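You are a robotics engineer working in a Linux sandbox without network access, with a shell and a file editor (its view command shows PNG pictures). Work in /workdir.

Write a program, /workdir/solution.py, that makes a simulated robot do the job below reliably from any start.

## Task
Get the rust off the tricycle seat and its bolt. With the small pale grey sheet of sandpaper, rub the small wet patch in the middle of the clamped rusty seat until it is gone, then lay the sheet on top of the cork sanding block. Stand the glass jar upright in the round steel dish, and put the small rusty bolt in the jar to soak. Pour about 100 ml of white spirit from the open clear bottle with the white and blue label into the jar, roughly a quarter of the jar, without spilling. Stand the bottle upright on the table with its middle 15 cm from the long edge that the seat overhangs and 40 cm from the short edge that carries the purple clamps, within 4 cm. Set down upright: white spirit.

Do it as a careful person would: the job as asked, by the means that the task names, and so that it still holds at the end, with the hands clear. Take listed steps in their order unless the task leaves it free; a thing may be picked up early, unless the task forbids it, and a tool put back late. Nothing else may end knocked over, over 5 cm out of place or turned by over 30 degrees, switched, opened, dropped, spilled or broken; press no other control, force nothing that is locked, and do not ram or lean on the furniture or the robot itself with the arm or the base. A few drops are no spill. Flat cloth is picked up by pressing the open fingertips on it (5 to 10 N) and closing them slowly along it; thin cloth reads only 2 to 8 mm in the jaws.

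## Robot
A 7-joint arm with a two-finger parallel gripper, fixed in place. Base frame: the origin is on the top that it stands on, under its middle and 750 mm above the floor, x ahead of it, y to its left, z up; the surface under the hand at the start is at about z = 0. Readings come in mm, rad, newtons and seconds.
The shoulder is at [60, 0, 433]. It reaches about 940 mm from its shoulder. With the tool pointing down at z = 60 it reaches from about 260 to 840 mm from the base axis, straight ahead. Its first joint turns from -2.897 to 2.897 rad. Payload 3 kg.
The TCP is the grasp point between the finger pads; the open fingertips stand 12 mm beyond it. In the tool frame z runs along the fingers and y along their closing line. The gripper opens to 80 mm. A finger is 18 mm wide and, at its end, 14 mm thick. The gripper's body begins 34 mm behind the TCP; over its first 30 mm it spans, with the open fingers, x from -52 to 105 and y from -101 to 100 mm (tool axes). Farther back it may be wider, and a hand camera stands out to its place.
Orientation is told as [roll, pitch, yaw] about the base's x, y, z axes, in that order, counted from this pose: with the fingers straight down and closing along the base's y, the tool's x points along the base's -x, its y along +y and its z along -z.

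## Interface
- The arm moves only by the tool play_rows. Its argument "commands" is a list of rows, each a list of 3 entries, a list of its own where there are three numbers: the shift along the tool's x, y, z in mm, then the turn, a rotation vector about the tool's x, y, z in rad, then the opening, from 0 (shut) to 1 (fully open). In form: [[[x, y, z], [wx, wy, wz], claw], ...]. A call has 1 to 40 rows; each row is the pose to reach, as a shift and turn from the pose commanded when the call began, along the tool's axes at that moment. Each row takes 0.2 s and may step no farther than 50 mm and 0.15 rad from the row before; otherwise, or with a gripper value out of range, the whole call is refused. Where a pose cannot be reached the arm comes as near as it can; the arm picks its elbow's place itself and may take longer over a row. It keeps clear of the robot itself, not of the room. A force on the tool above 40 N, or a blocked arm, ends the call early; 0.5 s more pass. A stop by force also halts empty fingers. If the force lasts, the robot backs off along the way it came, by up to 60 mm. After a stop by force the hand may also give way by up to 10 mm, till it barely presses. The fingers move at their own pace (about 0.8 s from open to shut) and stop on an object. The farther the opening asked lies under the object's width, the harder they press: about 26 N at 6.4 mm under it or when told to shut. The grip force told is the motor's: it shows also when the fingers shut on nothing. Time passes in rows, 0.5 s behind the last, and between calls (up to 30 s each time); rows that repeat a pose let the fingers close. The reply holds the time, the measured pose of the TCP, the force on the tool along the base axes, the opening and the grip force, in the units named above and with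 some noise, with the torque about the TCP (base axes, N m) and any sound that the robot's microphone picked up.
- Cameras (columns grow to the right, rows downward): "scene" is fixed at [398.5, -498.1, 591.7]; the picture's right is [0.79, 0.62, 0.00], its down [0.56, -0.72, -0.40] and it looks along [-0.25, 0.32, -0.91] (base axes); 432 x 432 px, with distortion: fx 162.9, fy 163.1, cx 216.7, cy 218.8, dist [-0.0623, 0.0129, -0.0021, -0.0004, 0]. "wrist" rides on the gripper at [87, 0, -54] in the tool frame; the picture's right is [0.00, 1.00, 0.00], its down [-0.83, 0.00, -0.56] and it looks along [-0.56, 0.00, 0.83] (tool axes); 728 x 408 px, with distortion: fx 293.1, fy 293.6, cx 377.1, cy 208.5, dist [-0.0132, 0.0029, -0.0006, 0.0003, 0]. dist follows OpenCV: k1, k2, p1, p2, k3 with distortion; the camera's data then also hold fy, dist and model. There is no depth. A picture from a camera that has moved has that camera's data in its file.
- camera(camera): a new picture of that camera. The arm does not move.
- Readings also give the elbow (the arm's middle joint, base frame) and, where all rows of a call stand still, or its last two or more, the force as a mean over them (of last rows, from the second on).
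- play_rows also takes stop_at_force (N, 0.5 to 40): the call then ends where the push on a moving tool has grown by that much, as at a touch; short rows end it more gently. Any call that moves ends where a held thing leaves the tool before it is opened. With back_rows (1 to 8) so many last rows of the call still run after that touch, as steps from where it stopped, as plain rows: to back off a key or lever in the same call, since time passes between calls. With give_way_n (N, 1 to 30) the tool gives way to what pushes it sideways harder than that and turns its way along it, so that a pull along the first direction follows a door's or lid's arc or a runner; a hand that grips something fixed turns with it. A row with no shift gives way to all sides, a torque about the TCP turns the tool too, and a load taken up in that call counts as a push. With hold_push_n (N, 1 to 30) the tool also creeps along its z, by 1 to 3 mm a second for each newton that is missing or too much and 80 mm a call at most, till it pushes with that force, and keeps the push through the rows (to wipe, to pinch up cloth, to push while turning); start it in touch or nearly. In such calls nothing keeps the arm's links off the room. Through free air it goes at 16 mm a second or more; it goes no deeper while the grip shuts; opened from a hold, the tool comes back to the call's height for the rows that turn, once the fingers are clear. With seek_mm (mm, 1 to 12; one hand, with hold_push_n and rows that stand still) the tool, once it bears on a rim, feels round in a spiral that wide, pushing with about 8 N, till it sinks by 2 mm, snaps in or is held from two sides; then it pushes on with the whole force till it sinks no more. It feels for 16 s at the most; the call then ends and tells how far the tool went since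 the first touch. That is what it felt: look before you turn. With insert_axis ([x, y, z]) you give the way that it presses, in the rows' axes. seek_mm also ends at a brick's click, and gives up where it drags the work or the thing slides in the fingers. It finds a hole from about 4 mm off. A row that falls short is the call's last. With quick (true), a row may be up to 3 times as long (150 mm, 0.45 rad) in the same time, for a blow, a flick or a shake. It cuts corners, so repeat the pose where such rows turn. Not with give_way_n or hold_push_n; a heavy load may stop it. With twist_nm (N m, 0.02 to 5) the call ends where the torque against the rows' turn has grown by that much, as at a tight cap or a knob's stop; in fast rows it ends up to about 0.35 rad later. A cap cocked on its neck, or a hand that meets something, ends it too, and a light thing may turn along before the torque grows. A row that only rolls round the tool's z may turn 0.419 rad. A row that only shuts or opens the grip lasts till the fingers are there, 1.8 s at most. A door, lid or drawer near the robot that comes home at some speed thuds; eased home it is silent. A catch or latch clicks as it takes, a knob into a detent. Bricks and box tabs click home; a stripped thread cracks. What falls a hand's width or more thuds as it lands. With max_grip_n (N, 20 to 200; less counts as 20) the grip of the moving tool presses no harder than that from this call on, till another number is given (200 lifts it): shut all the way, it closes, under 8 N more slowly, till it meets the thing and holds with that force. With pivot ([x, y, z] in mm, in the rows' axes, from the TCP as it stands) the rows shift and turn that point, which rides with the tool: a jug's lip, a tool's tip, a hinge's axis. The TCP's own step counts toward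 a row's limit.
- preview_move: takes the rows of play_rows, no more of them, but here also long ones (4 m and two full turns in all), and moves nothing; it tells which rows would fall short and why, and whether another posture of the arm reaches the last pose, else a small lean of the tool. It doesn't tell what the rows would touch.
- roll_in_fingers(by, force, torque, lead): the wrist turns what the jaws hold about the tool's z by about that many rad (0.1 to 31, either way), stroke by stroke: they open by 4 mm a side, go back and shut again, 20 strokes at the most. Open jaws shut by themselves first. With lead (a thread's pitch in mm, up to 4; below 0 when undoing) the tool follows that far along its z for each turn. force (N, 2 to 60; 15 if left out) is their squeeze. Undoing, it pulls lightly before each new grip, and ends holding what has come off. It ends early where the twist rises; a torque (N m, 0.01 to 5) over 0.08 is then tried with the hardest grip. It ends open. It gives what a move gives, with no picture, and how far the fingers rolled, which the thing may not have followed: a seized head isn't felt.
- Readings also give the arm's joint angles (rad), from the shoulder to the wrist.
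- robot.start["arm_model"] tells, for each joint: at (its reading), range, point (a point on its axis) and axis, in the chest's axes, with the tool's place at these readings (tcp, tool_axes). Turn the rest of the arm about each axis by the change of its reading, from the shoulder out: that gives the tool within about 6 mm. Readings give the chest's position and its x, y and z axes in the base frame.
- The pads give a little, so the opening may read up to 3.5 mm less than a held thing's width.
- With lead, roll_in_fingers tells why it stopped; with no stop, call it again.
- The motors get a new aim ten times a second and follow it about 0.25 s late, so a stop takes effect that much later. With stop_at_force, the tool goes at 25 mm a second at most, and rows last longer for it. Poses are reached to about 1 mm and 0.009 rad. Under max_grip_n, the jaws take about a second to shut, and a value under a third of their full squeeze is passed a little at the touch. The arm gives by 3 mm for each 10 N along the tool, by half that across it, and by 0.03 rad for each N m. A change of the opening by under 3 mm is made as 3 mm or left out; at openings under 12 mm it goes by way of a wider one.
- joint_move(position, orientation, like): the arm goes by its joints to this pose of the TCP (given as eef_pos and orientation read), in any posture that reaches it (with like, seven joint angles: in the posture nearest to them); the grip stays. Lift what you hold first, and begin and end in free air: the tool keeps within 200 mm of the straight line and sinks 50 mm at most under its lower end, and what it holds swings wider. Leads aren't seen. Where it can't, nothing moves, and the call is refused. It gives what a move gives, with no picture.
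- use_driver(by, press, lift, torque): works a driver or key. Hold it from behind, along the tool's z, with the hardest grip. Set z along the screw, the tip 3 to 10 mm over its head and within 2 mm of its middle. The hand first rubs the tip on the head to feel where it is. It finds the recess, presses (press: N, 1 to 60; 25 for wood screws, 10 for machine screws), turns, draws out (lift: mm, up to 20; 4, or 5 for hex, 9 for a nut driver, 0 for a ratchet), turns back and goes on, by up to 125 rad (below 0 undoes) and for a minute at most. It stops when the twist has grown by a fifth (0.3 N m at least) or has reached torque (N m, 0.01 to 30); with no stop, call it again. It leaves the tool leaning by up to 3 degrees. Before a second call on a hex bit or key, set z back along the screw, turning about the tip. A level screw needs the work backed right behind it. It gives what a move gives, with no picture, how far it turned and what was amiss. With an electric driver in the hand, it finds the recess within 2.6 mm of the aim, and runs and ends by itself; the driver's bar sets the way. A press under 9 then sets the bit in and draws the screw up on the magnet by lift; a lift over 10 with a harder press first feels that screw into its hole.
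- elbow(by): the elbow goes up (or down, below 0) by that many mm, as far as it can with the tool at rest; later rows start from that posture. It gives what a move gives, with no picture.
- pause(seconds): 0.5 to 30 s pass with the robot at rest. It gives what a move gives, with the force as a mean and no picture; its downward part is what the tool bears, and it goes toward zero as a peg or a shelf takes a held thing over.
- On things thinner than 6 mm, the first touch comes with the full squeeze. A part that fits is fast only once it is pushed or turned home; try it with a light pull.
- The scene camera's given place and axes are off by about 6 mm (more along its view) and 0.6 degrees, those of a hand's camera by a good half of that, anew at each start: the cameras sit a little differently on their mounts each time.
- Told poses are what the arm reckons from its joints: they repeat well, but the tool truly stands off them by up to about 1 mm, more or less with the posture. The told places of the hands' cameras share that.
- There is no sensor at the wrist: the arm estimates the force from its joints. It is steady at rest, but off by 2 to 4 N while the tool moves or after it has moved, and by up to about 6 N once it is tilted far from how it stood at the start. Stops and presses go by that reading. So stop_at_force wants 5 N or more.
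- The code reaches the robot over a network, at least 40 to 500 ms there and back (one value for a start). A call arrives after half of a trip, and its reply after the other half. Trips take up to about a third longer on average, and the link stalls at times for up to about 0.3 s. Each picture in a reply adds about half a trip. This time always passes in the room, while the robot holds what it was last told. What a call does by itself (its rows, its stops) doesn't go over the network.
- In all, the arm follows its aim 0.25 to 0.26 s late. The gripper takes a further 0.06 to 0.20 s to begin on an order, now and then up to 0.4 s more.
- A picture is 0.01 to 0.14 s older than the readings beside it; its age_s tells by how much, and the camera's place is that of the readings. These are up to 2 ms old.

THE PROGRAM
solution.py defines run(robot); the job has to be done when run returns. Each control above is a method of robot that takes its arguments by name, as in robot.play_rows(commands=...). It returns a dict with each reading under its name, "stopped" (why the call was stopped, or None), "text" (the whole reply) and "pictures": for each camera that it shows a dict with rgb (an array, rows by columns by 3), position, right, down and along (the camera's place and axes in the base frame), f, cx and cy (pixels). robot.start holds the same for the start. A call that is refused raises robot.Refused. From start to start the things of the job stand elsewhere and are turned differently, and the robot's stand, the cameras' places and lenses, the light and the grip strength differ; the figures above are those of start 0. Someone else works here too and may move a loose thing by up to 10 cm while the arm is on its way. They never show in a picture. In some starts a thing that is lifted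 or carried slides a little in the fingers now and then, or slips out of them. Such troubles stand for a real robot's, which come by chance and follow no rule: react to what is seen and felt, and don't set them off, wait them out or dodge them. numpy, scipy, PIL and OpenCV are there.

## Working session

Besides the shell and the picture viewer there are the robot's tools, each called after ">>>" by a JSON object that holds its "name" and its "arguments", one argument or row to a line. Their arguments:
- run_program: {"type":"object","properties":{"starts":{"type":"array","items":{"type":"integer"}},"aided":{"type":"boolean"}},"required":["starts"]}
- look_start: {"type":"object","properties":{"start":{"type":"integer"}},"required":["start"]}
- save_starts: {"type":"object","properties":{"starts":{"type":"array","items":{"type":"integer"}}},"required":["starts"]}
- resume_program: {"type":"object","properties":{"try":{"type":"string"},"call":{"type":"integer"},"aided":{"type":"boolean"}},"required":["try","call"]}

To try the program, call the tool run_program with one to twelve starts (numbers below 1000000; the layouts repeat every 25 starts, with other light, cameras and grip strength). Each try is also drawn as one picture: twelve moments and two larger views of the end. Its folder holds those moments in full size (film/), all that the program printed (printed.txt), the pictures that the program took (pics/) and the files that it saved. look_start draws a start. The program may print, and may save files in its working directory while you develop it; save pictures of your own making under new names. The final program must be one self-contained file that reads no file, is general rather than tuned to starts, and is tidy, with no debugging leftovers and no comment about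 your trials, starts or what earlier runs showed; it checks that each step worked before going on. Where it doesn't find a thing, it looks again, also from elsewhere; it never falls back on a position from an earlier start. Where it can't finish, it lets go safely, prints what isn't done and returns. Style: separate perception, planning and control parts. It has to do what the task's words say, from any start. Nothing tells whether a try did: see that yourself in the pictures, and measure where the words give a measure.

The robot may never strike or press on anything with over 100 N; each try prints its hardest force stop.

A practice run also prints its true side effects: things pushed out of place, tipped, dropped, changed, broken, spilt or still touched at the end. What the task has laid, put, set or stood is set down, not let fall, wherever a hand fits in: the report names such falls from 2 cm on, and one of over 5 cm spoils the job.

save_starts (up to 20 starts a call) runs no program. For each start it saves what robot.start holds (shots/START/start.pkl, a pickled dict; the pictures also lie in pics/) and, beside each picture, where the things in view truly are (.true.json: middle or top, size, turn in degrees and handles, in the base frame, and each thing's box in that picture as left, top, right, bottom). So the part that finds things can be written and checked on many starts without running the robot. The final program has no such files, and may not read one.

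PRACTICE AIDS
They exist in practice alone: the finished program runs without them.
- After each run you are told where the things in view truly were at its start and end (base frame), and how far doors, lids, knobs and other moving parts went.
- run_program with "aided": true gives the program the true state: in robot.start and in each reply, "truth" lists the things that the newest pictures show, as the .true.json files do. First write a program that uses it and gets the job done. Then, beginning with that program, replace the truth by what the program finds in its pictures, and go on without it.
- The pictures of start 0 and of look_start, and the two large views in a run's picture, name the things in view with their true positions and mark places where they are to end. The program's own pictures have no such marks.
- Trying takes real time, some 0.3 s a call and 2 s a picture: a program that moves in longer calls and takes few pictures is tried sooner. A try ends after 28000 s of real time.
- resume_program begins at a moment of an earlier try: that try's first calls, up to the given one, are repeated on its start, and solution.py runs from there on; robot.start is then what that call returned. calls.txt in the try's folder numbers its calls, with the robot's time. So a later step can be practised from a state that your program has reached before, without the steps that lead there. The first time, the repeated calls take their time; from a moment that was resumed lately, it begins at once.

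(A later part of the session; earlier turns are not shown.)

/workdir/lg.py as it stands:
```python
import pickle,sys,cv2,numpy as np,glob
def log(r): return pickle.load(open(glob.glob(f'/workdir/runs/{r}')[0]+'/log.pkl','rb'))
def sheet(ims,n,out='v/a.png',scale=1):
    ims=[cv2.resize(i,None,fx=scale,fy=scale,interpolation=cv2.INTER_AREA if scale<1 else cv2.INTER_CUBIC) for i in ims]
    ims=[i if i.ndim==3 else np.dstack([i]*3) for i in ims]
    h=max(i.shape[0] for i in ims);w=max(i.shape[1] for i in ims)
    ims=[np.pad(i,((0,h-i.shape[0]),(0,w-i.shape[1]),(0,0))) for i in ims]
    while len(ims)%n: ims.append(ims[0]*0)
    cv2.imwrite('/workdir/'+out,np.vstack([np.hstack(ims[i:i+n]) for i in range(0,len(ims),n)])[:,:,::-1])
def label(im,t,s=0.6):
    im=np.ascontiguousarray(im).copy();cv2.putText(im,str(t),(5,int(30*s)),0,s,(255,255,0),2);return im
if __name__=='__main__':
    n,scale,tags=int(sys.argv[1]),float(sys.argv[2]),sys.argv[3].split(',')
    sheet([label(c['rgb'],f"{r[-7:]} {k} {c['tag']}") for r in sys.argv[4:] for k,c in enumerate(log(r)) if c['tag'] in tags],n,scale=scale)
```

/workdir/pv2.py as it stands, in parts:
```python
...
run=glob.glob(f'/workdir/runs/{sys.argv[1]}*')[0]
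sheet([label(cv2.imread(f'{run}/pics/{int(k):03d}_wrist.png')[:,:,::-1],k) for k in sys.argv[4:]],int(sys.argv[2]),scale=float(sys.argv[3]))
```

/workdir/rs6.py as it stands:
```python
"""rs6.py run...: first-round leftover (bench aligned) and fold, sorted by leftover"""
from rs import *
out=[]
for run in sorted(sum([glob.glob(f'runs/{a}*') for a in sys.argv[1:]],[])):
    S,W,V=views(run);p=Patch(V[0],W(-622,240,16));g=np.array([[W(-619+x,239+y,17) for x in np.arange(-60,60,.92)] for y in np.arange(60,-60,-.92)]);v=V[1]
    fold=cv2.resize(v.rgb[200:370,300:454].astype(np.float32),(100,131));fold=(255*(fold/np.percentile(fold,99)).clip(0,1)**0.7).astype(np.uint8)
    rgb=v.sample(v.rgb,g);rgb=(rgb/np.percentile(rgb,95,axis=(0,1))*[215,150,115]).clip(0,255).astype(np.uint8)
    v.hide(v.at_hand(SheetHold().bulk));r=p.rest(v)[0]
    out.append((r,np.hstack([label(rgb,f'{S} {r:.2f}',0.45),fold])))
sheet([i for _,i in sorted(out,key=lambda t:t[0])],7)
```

```bash
cd /workdir && export OMP_NUM_THREADS=1 OPENBLAS_NUM_THREADS=1 && python ver.py 092 && cp v/a.png v/ver092.png && python rs6.py 092 && cp v/a.png v/rs092.png; sed -n '/def check_jar/,$p' src/t_job.py; ls runs/092_start582/pics | grep wrist.png | tr '\n' ' ' | sed 's/_wrist.png//g'
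```

```text
567 goal [ 354. -354.] 142.5(1.0) -> 40.0(1.0) poured 102.5 rounds 3
571 goal [531. 177.] 132.5(1.1) -> 32.5(1.0) poured 100.0 rounds 3
576 goal [ 460. -248.] 140.0(1.1) -> 40.0(1.0) poured 100.0 rounds 3
579 goal [389. 318.] 140.0(1.3) -> 45.0(1.1) poured 95.0 rounds 2
582 goal [531. 177.] 132.5(1.2) -> 35.0(1.1) poured 97.5 rounds 3
    def check_jar(self, hold):
        """Makes sure that the jar is still under the bottle, if the arm has room for a glance."""
        jar = self.scene.things["jar"]
        with suppress(NoWay):
            _, (_, aside, back) = self.scout.go([[hold.glance(self.arm.pose, jar, self.scout.obstacles())]])
            self.arm.move(aside, **hold.PACE)
            view = self.scout.view()
            hold.refit(view)
            seen = self.scene.look_for("jar", view, jar.place, hold.NAME)
            self.arm.move(back, **hold.PACE)
            if seen is None or np.linalg.norm(seen.place - jar.place) > 12:
                self.scene.unsure |= {"dish", "jar"}
                raise Trouble("the jar is not under the bottle")

    def pour(self):
        if not self.scene.jar_in_dish:
            self.stand_jar()
        hold = self.pick(BottleHold.all(), lambda hold: self.bottle_stages(hold, hold.slant))
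        way, route = self.scout.go([self.bottle_stages(hold, slant) for slant in hold.SLANTS])
        self.check_jar(hold)
        self.check_grip()
        yaw, slant = self.arm.angles[0], np.copysign(hold.SLANTS[way], route[1, 5] - route[0, 5])
        self.pouring.run(partial(PourPath, hold, self.scene.things["jar"], yaw, slant, self.scout.obstacles("jar")))

    def stand_bottle(self):
        hold = self.pick(BottleHold.all(), self.bottle_stages)
        self.set_down(self.scout.go([self.bottle_stages(hold)])[1])
        if apart(self.scout.see("bottle").place, self.scene.bottle_goal) > GOAL_TOLERANCE:
            raise Trouble("the bottle does not stand at its place")


def run(robot):
    Job(robot).run()
000 002 005 007 010 012 015 017 020 023 025 028 030 033 035 038 040 043 045 047 050 052 055 059 062 064 066 071 075 094 096 103 104 109 114 118 125 129 136 144 150 152 162 175 177 181 184 195 199 203 206 209 216 219 222 230 233 236 243 246 249 259 
```

View /workdir/v/ver092.png

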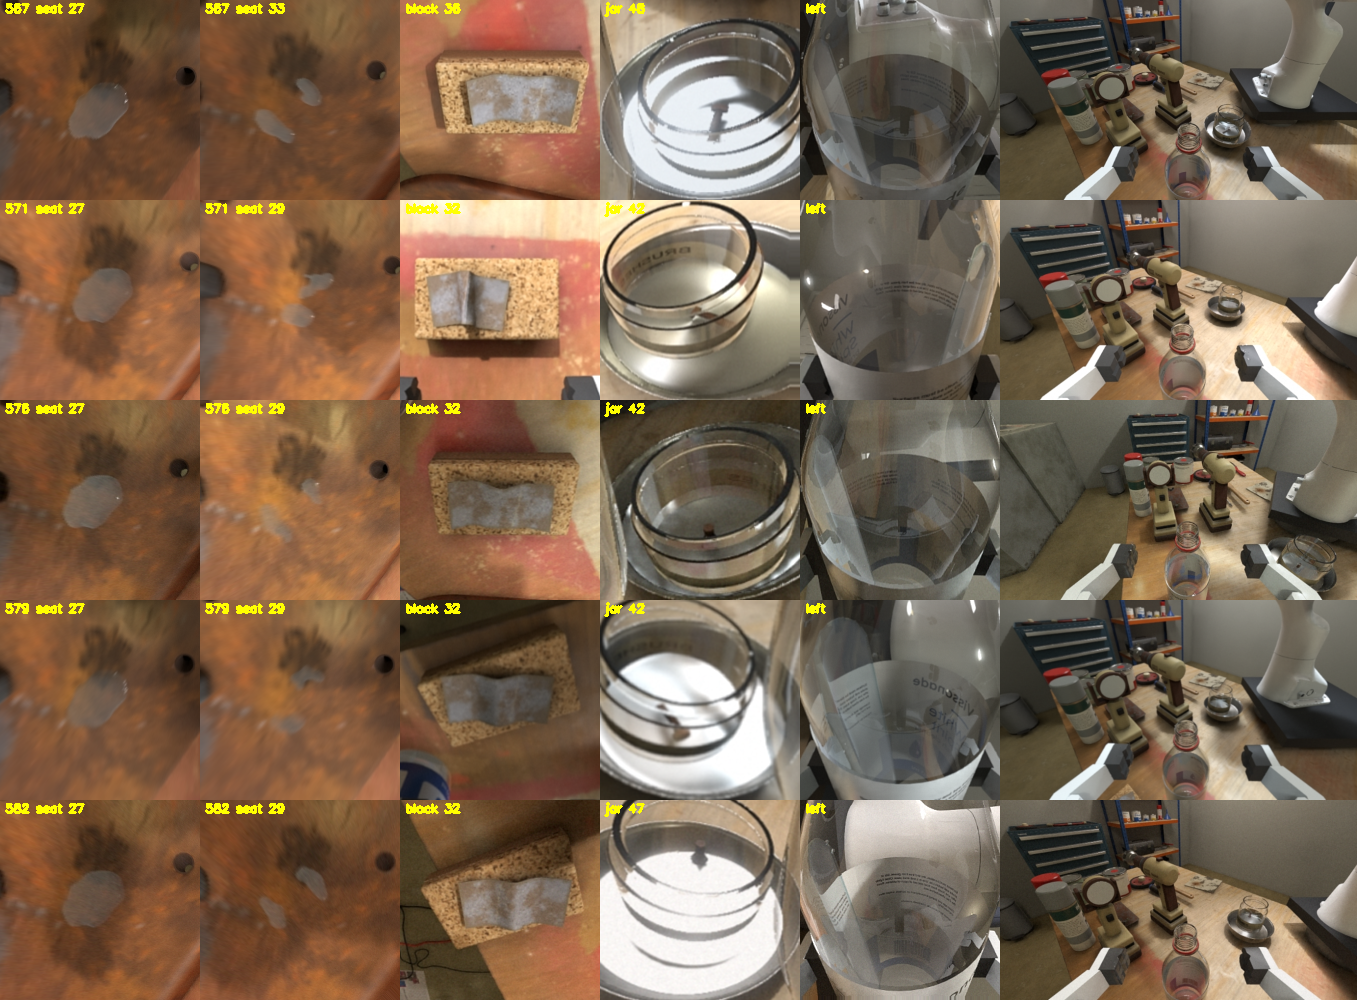

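View /workdir/v/rs092.png

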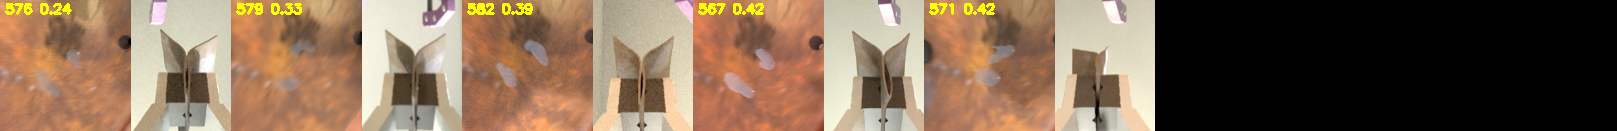

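```bash
cd /workdir && cmp solution.py old/sol_092.py && echo same && wc solution.py && grep -n "open(\|import \|truth" solution.py | head -30 && ls runs | tail -8
```

```text
same
  2452  13192 117420 solution.py
7:import copy
8:import itertools
9:import warnings
10:from contextlib import suppress
11:from dataclasses import dataclass, field, replace
12:from functools import cached_property, partial
14:import cv2
15:import numpy as np
16:from scipy import ndimage
17:from scipy.optimize import brentq, least_squares
18:from scipy.spatial.transform import Rotation
089_start554
090_start554
091_start554
092_start567
092_start571
092_start576
092_start579
092_start582
```

>>> {"name": "run_program", "arguments": {
  "starts": [583,584,588,595,598]
}}

```text
start 583: the program ran to its end; ended at 641 s after 198 calls; force stops 0; side effects: none; picture: runs/093_start583/film.png
truly, at the start (base frame, mm): sandpaper middle [380.0, 270.0, 1.0], its own corners [[352.0, 307.0, 0.0], [371.0, 225.0, 0.0], [408.0, 233.0, 0.0], [389.0, 315.0, 0.0]], 100% lying open; sanding block middle [529.0, 287.0, 15.0], turned -30.0 degrees; glass jar middle [163.0, 320.0, 50.0], turned 25.0 degrees; steel parts dish middle [211.0, 146.0, 21.0], turned -99.0 degrees; rusty bolt middle [438.0, 260.0, 15.0], turned 88.0 degrees; white spirit bottle middle [358.0, 168.0, 122.0], turned -115.0 degrees; work table top [380.0, -170.0, 0.0], turned -90.0 degrees
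truly, at the end (base frame, mm): glass jar middle [223.0, 150.0, 64.0], turned 67.0 degrees; steel parts dish middle [211.0, 146.0, 21.0], turned -99.0 degrees; white spirit bottle middle [499.0, 151.0, 122.0], turned -130.0 degrees; work table top [380.0, -170.0, 0.0], turned -90.0 degrees; lamp head middle [515.0, -91.0, 218.0], turned to 0.0 degrees (shut -30.0, open 30.0); lamp button middle [516.0, -74.0, 145.0], slid to -0.0 (shut 0.0, open 4.0); work lamp middle [515.0, -98.0, 142.0], turned 88.0 degrees; tricycle seat middle [594.0, 450.0, 8.0], turned -90.0 degrees; cordless drill gear slider middle [330.0, -108.0, 238.0], slid to 0.0 (shut 0.0, open 14.0); cordless drill reversing slider middle [333.0, -99.0, 158.0], slid to 0.0 (shut 0.0, open 6.0); cordless drill middle [330.0, -118.0, 146.0], turned -90.0 degrees; battery pack middle [515.0, -98.0, 28.0], turned 88.0 degrees; grey primer can cap middle [588.0, -205.0, 186.0], turned -80.0 degrees; battery pack middle [330.0, -90.0, 28.0], turned -90.0 degrees
truly, parts that move: lamp head turns from -30 (shut) to 30 (open) degrees: 0 at the start, 0 to 0 on the way, 0 at the end; cordless drill gear slider slides from 0 (shut) to 14 (open) mm: 0 at the start, 0 to 0 on the way, 0 at the end; lamp button slides from 0 (shut) to 4 (open) mm: -0 at the start, -0 to -0 on the way, -0 at the end; cordless drill reversing slider slides from 0 (shut) to 6 (open) mm: 0 at the start, 0 to 0 on the way, 0 at the end; side clamp release lever turns from 0 (shut) to 12 (open) degrees: -0 at the start, -0 to -0 on the way, -0 at the end; corner clamp release lever turns from 0 (shut) to 12 (open) degrees: -0 at the start, -0 to -0 on the way, -0 at the end; side clamp jaw slides from 0 (shut) to 195 (open) mm: 45.6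 at the start, 45.6 to 45.6 on the way, 45.6 at the end; corner clamp jaw slides from 0 (shut) to 195 (open) mm: 45.6 at the start, 45.6 to 45.6 on the way, 45.6 at the end
All steps are carried out.
Left on the seat: wet spots that the soaked sheet does not take up, about 32% of the patch's area.

start 584: the program ran to its end; ended at 537 s after 182 calls; force stops 0; side effects: none; picture: runs/093_start584/film.png
truly, at the start (base frame, mm): sandpaper middle [424.0, -113.0, 1.0], its own corners [[430.0, -67.0, 0.0], [386.0, -139.0, 0.0], [418.0, -159.0, 0.0], [463.0, -88.0, 0.0]], 100% lying open; sanding block middle [508.0, -163.0, 15.0], turned -53.0 degrees; glass jar middle [395.0, 211.0, 50.0], turned -145.0 degrees; steel parts dish middle [245.0, -136.0, 21.0], turned -131.0 degrees; rusty bolt middle [389.0, -55.0, 15.0], turned 60.0 degrees; white spirit bottle middle [339.0, -306.0, 122.0], turned 149.0 degrees; lamp head middle [264.0, -464.0, 218.0], turned to 0.0 degrees (shut -30.0, open 30.0); work lamp middle [260.0, -469.0, 142.0], turned 43.0 degrees; cordless drill middle [115.0, -352.0, 146.0], turned -135.0 degrees; grey primer can cap middle [235.0, -596.0, 186.0], turned -125.0 degrees
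truly, at the end (base frame, mm): sandpaper middle [503.0, -162.0, 34.0], its own corners [[465.0, -144.0, 36.0], [511.0, -204.0, 35.0], [542.0, -181.0, 36.0], [495.0, -121.0, 34.0]], 100% lying open; sanding block middle [508.0, -162.0, 15.0], turned -53.0 degrees; glass jar middle [262.0, -142.0, 64.0], turned -174.0 degrees; steel parts dish middle [245.0, -136.0, 21.0], turned -131.0 degrees; white spirit bottle middle [429.0, -284.0, 122.0], turned 149.0 degrees; work table top [113.0, -424.0, 0.0], turned -135.0 degrees; lamp head middle [264.0, -464.0, 218.0], turned to 0.0 degrees (shut -30.0, open 30.0); lamp button middle [277.0, -452.0, 145.0], slid to -0.0 (shut 0.0, open 4.0); work lamp middle [260.0, -469.0, 142.0], turned 43.0 degrees; tricycle seat middle [703.0, -137.0, 8.0], turned -135.0 degrees; cordless drill gear slider middle [122.0, -345.0, 238.0], slid to 0.0 (shut 0.0, open 14.0); cordless drill reversing slider middle [130.0, -341.0, 158.0], slid to 0.0 (shut 0.0, open 6.0); cordless drill middle [115.0, -352.0, 146.0], turned -135.0 degrees; battery pack middle [260.0, -469.0, 28.0], turned 43.0 degrees; grey primer can cap middle [235.0, -596.0, 186.0], turned -125.0 degrees
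truly, parts that move: lamp head turns from -30 (shut) to 30 (open) degrees: 0 at the start, 0 to 0 on the way, 0 at the end; cordless drill gear slider slides from 0 (shut) to 14 (open) mm: 0 at the start, 0 to 0 on the way, 0 at the end; lamp button slides from 0 (shut) to 4 (open) mm: -0 at the start, -0 to -0 on the way, -0 at the end; cordless drill reversing slider slides from 0 (shut) to 6 (open) mm: 0 at the start, 0 to 0 on the way, 0 at the end; cordless drill wire brush turns from 0 (shut) to 360 (open) degrees: 0 at the start, 0 to 0 on the way, 0 at the end; side clamp release lever turns from 0 (shut) to 12 (open) degrees: -0 at the start, -0 to -0 on the way, -0 at the end; corner clamp release lever turns from 0 (shut) to 12 (open) degrees: -0 at the start, -0 to -0 on the way, -0 at the end; side clamp jaw slides from 0 (shut) to 195 (open) mm: 45.6 at the start, 45.6 to 45.6 on the way, 45.6 at the end
All steps are carried out.
Left on the seat: wet spots that the soaked sheet does not take up, about 25% of the patch's area.

start 588: the program ran to its end; ended at 519 s after 180 calls; force stops 0; side effects: none; picture: runs/093_start588/film.png
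truly, at the start (base frame, mm): sandpaper middle [460.0, -78.0, 1.0], its own corners [[466.0, -32.0, 0.0], [421.0, -103.0, 0.0], [454.0, -123.0, 0.0], [498.0, -52.0, 0.0]], 100% lying open; sanding block middle [602.0, -249.0, 15.0], turned -41.0 degrees; glass jar middle [444.0, 168.0, 50.0], turned -22.0 degrees; steel parts dish middle [268.0, 73.0, 21.0], turned 49.0 degrees; rusty bolt middle [407.0, 60.0, 15.0], turned -103.0 degrees; white spirit bottle middle [499.0, -361.0, 122.0], turned 122.0 degrees; work table top [149.0, -389.0, 0.0], turned -135.0 degrees
truly, at the end (base frame, mm): sandpaper middle [601.0, -250.0, 34.0], its own corners [[640.0, -261.0, 30.0], [585.0, -211.0, 32.0], [561.0, -240.0, 32.0], [614.0, -289.0, 31.0]], 100% lying open; sanding block middle [602.0, -250.0, 15.0], turned -41.0 degrees; glass jar middle [254.0, 84.0, 64.0], turned 58.0 degrees; steel parts dish middle [268.0, 73.0, 21.0], turned 49.0 degrees; white spirit bottle middle [469.0, -244.0, 122.0], turned 70.0 degrees; work table top [149.0, -389.0, 0.0], turned -135.0 degrees; lamp head middle [300.0, -429.0, 218.0], turned to 0.0 degrees (shut -30.0, open 30.0); lamp button middle [313.0, -417.0, 145.0], slid to -0.0 (shut 0.0, open 4.0); tricycle seat middle [738.0, -102.0, 8.0], turned -135.0 degrees; work lamp middle [295.0, -433.0, 142.0], turned 43.0 degrees; cordless drill gear slider middle [157.0, -310.0, 238.0], slid to 0.0 (shut 0.0, open 14.0); cordless drill reversing slider middle [166.0, -305.0, 158.0], slid to 0.0 (shut 0.0, open 6.0); cordless drill middle [150.0, -316.0, 146.0], turned -135.0 degrees; battery pack middle [295.0, -433.0, 28.0], turned 43.0 degrees; side bar clamp middle [716.0, 55.0, -112.0], turned -122.0 degrees
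truly, parts that move: lamp head turns from -30 (shut) to 30 (open) degrees: 0 at the start, 0 to 0 on the way, 0 at the end; cordless drill gear slider slides from 0 (shut) to 14 (open) mm: 0 at the start, 0 to 0 on the way, 0 at the end; cordless drill wire brush turns from 0 (shut) to 360 (open) degrees: 0 at the start, 0 to 0 on the way, 0 at the end; side clamp release lever turns from 0 (shut) to 12 (open) degrees: -0 at the start, -0 to -0 on the way, -0 at the end; corner clamp release lever turns from 0 (shut) to 12 (open) degrees: -0 at the start, -0 to -0 on the way, -0 at the end; side clamp jaw slides from 0 (shut) to 195 (open) mm: 45.6 at the start, 45.6 to 45.6 on the way, 45.6 at the end; corner clamp jaw slides from 0 (shut) to 195 (open) mm: 45.6 at the start, 45.6 to 45.6 on the way, 45.6 at the end; side clamp trigger turns from 0 (shut) to 17 (open) degrees: -0 at the start, -0 to -0 on the way, -0 at the end
All steps are carried out.
Left on the seat: wet spots that the soaked sheet does not take up, about 20% of the patch's area.

start 595: the program ran to its end; ended at 514 s after 183 calls; force stops 0; side effects: none; picture: runs/093_start595/film.png
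truly, at the start (base frame, mm): sandpaper middle [389.0, -148.0, 1.0], its own corners [[395.0, -103.0, 0.0], [351.0, -174.0, 0.0], [383.0, -194.0, 0.0], [427.0, -123.0, 0.0]], 100% lying open; sanding block middle [448.0, -238.0, 15.0], turned -38.0 degrees; glass jar middle [377.0, 155.0, 50.0], turned -37.0 degrees; steel parts dish middle [190.0, -139.0, 21.0], turned -155.0 degrees; rusty bolt middle [332.0, -37.0, 15.0], turned -141.0 degrees; white spirit bottle middle [413.0, -437.0, 122.0], turned 37.0 degrees; work table top [78.0, -460.0, 0.0], turned -135.0 degrees
truly, at the end (base frame, mm): sanding block middle [448.0, -237.0, 15.0], turned -38.0 degrees; glass jar middle [204.0, -143.0, 64.0], turned -44.0 degrees; steel parts dish middle [190.0, -139.0, 21.0], turned -155.0 degrees; white spirit bottle middle [388.0, -318.0, 122.0], turned 40.0 degrees; work table top [78.0, -460.0, 0.0], turned -135.0 degrees; lamp head middle [229.0, -500.0, 218.0], turned to 0.0 degrees (shut -30.0, open 30.0); lamp button middle [242.0, -487.0, 145.0], slid to -0.0 (shut 0.0, open 4.0); tricycle seat middle [667.0, -173.0, 8.0], turned -135.0 degrees; work lamp middle [224.0, -504.0, 142.0], turned 43.0 degrees; cordless drill gear slider middle [86.0, -380.0, 238.0], slid to 0.0 (shut 0.0, open 14.0); cordless drill reversing slider middle [95.0, -376.0, 158.0], slid to 0.0 (shut 0.0, open 6.0); cordless drill middle [80.0, -387.0, 146.0], turned -135.0 degrees; battery pack middle [224.0, -504.0, 28.0], turned 43.0 degrees; grey primer can cap middle [200.0, -631.0, 186.0], turned -125.0 degrees
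truly, parts that move: lamp head turns from -30 (shut) to 30 (open) degrees: 0 at the start, 0 to 0 on the way, 0 at the end; cordless drill gear slider slides from 0 (shut) to 14 (open) mm: 0 at the start, 0 to 0 on the way, 0 at the end; lamp button slides from 0 (shut) to 4 (open) mm: -0 at the start, -0 to -0 on the way, -0 at the end; cordless drill wire brush turns from 0 (shut) to 360 (open) degrees: 0 at the start, 0 to 0 on the way, 0 at the end; side clamp release lever turns from 0 (shut) to 12 (open) degrees: -0 at the start, -0 to -0 on the way, -0 at the end; corner clamp release lever turns from 0 (shut) to 12 (open) degrees: -0 at the start, -0 to -0 on the way, -0 at the end; side clamp jaw slides from 0 (shut) to 195 (open) mm: 45.6 at the start, 45.6 to 45.6 on the way, 45.6 at the end; corner clamp jaw slides from 0 (shut) to 195 (open) mm: 45.6 at the start, 45.6 to 45.6 on the way, 45.6 at the end
All steps are carried out.
Left on the seat: wet spots that the soaked sheet does not take up, about 32% of the patch's area.

start 598: the program ran to its end; ended at 586 s after 186 calls; force stops 0; side effects: none; picture: runs/093_start598/film.png
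truly, at the start (base frame, mm): sandpaper middle [389.0, -148.0, 1.0], its own corners [[395.0, -103.0, 0.0], [351.0, -174.0, 0.0], [383.0, -194.0, 0.0], [427.0, -123.0, 0.0]], 100% lying open; sanding block middle [494.0, -297.0, 15.0], turned 137.0 degrees; glass jar middle [366.0, -18.0, 50.0], turned -140.0 degrees; steel parts dish middle [202.0, -137.0, 21.0], turned -40.0 degrees; rusty bolt middle [418.0, -98.0, 15.0], turned -127.0 degrees; white spirit bottle middle [265.0, -322.0, 122.0], turned 136.0 degrees; work table top [78.0, -460.0, 0.0], turned -135.0 degrees; lamp head middle [229.0, -500.0, 218.0], turned to 0.0 degrees (shut -30.0, open 30.0); cordless drill gear slider middle [86.0, -380.0, 238.0], slid to 0.0 (shut 0.0, open 14.0); tricycle seat middle [667.0, -173.0, 8.0], turned -135.0 degrees; cordless drill middle [80.0, -387.0, 146.0], turned -135.0 degrees
truly, at the end (base frame, mm): sandpaper middle [485.0, -297.0, 34.0], its own corners [[444.0, -286.0, 34.0], [501.0, -336.0, 31.0], [527.0, -307.0, 30.0], [470.0, -258.0, 34.0]], 100% lying open; sanding block middle [492.0, -296.0, 15.0], turned 137.0 degrees; glass jar middle [217.0, -147.0, 64.0], turned -136.0 degrees; steel parts dish middle [202.0, -137.0, 21.0], turned -40.0 degrees; white spirit bottle middle [386.0, -321.0, 122.0], turned 173.0 degrees; work table top [78.0, -460.0, 0.0], turned -135.0 degrees; lamp head middle [229.0, -500.0, 218.0], turned to 0.0 degrees (shut -30.0, open 30.0); lamp button middle [242.0, -487.0, 145.0], slid to -0.0 (shut 0.0, open 4.0); work lamp middle [224.0, -504.0, 142.0], turned 43.0 degrees; tricycle seat middle [667.0, -173.0, 8.0], turned -135.0 degrees; cordless drill gear slider middle [86.0, -380.0, 238.0], slid to 0.0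 (shut 0.0, open 14.0); cordless drill reversing slider middle [95.0, -376.0, 158.0], slid to 0.0 (shut 0.0, open 6.0); cordless drill middle [80.0, -387.0, 146.0], turned -135.0 degrees; battery pack middle [224.0, -504.0, 28.0], turned 43.0 degrees; grey primer can cap middle [200.0, -631.0, 186.0], turned -125.0 degrees
truly, parts that move: lamp head turns from -30 (shut) to 30 (open) degrees: 0 at the start, 0 to 0 on the way, 0 at the end; cordless drill gear slider slides from 0 (shut) to 14 (open) mm: 0 at the start, 0 to 0 on the way, 0 at the end; lamp button slides from 0 (shut) to 4 (open) mm: -0 at the start, -0 to -0 on the way, -0 at the end; cordless drill wire brush turns from 0 (shut) to 360 (open) degrees: 0 at the start, 0 to 0 on the way, 0 at the end; side clamp release lever turns from 0 (shut) to 12 (open) degrees: -0 at the start, -0 to -0 on the way, -0 at the end; corner clamp release lever turns from 0 (shut) to 12 (open) degrees: -0 at the start, -0 to -0 on the way, -0 at the end; side clamp jaw slides from 0 (shut) to 195 (open) mm: 45.6 at the start, 45.6 to 45.6 on the way, 45.6 at the end; corner clamp jaw slides from 0 (shut) to 195 (open) mm: 45.6 at the start, 45.6 to 45.6 on the way, 45.6 at the end
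All steps are carried out.
Left on the seat: wet spots that the soaked sheet does not take up, about 30% of the patch's area.
```

```bash
cd /workdir && export OMP_NUM_THREADS=1 OPENBLAS_NUM_THREADS=1 && python ver.py 093 && cp v/a.png v/ver093.png && python rs6.py 093 && cp v/a.png v/rs093.png
```

```text
583 goal [500. 150.] 145.0(1.1) -> 45.0(1.2) poured 100.0 rounds 3
584 goal [ 424. -283.] 142.5(1.1) -> 40.0(1.2) poured 102.5 rounds 2
588 goal [ 460. -248.] 140.0(1.2) -> 42.5(1.1) poured 97.5 rounds 2
595 goal [ 389. -318.] 137.5(0.9) -> 37.5(0.8) poured 100.0 rounds 2
598 goal [ 389. -318.] 137.5(1.4) -> 42.5(1.2) poured 95.0 rounds 2
```

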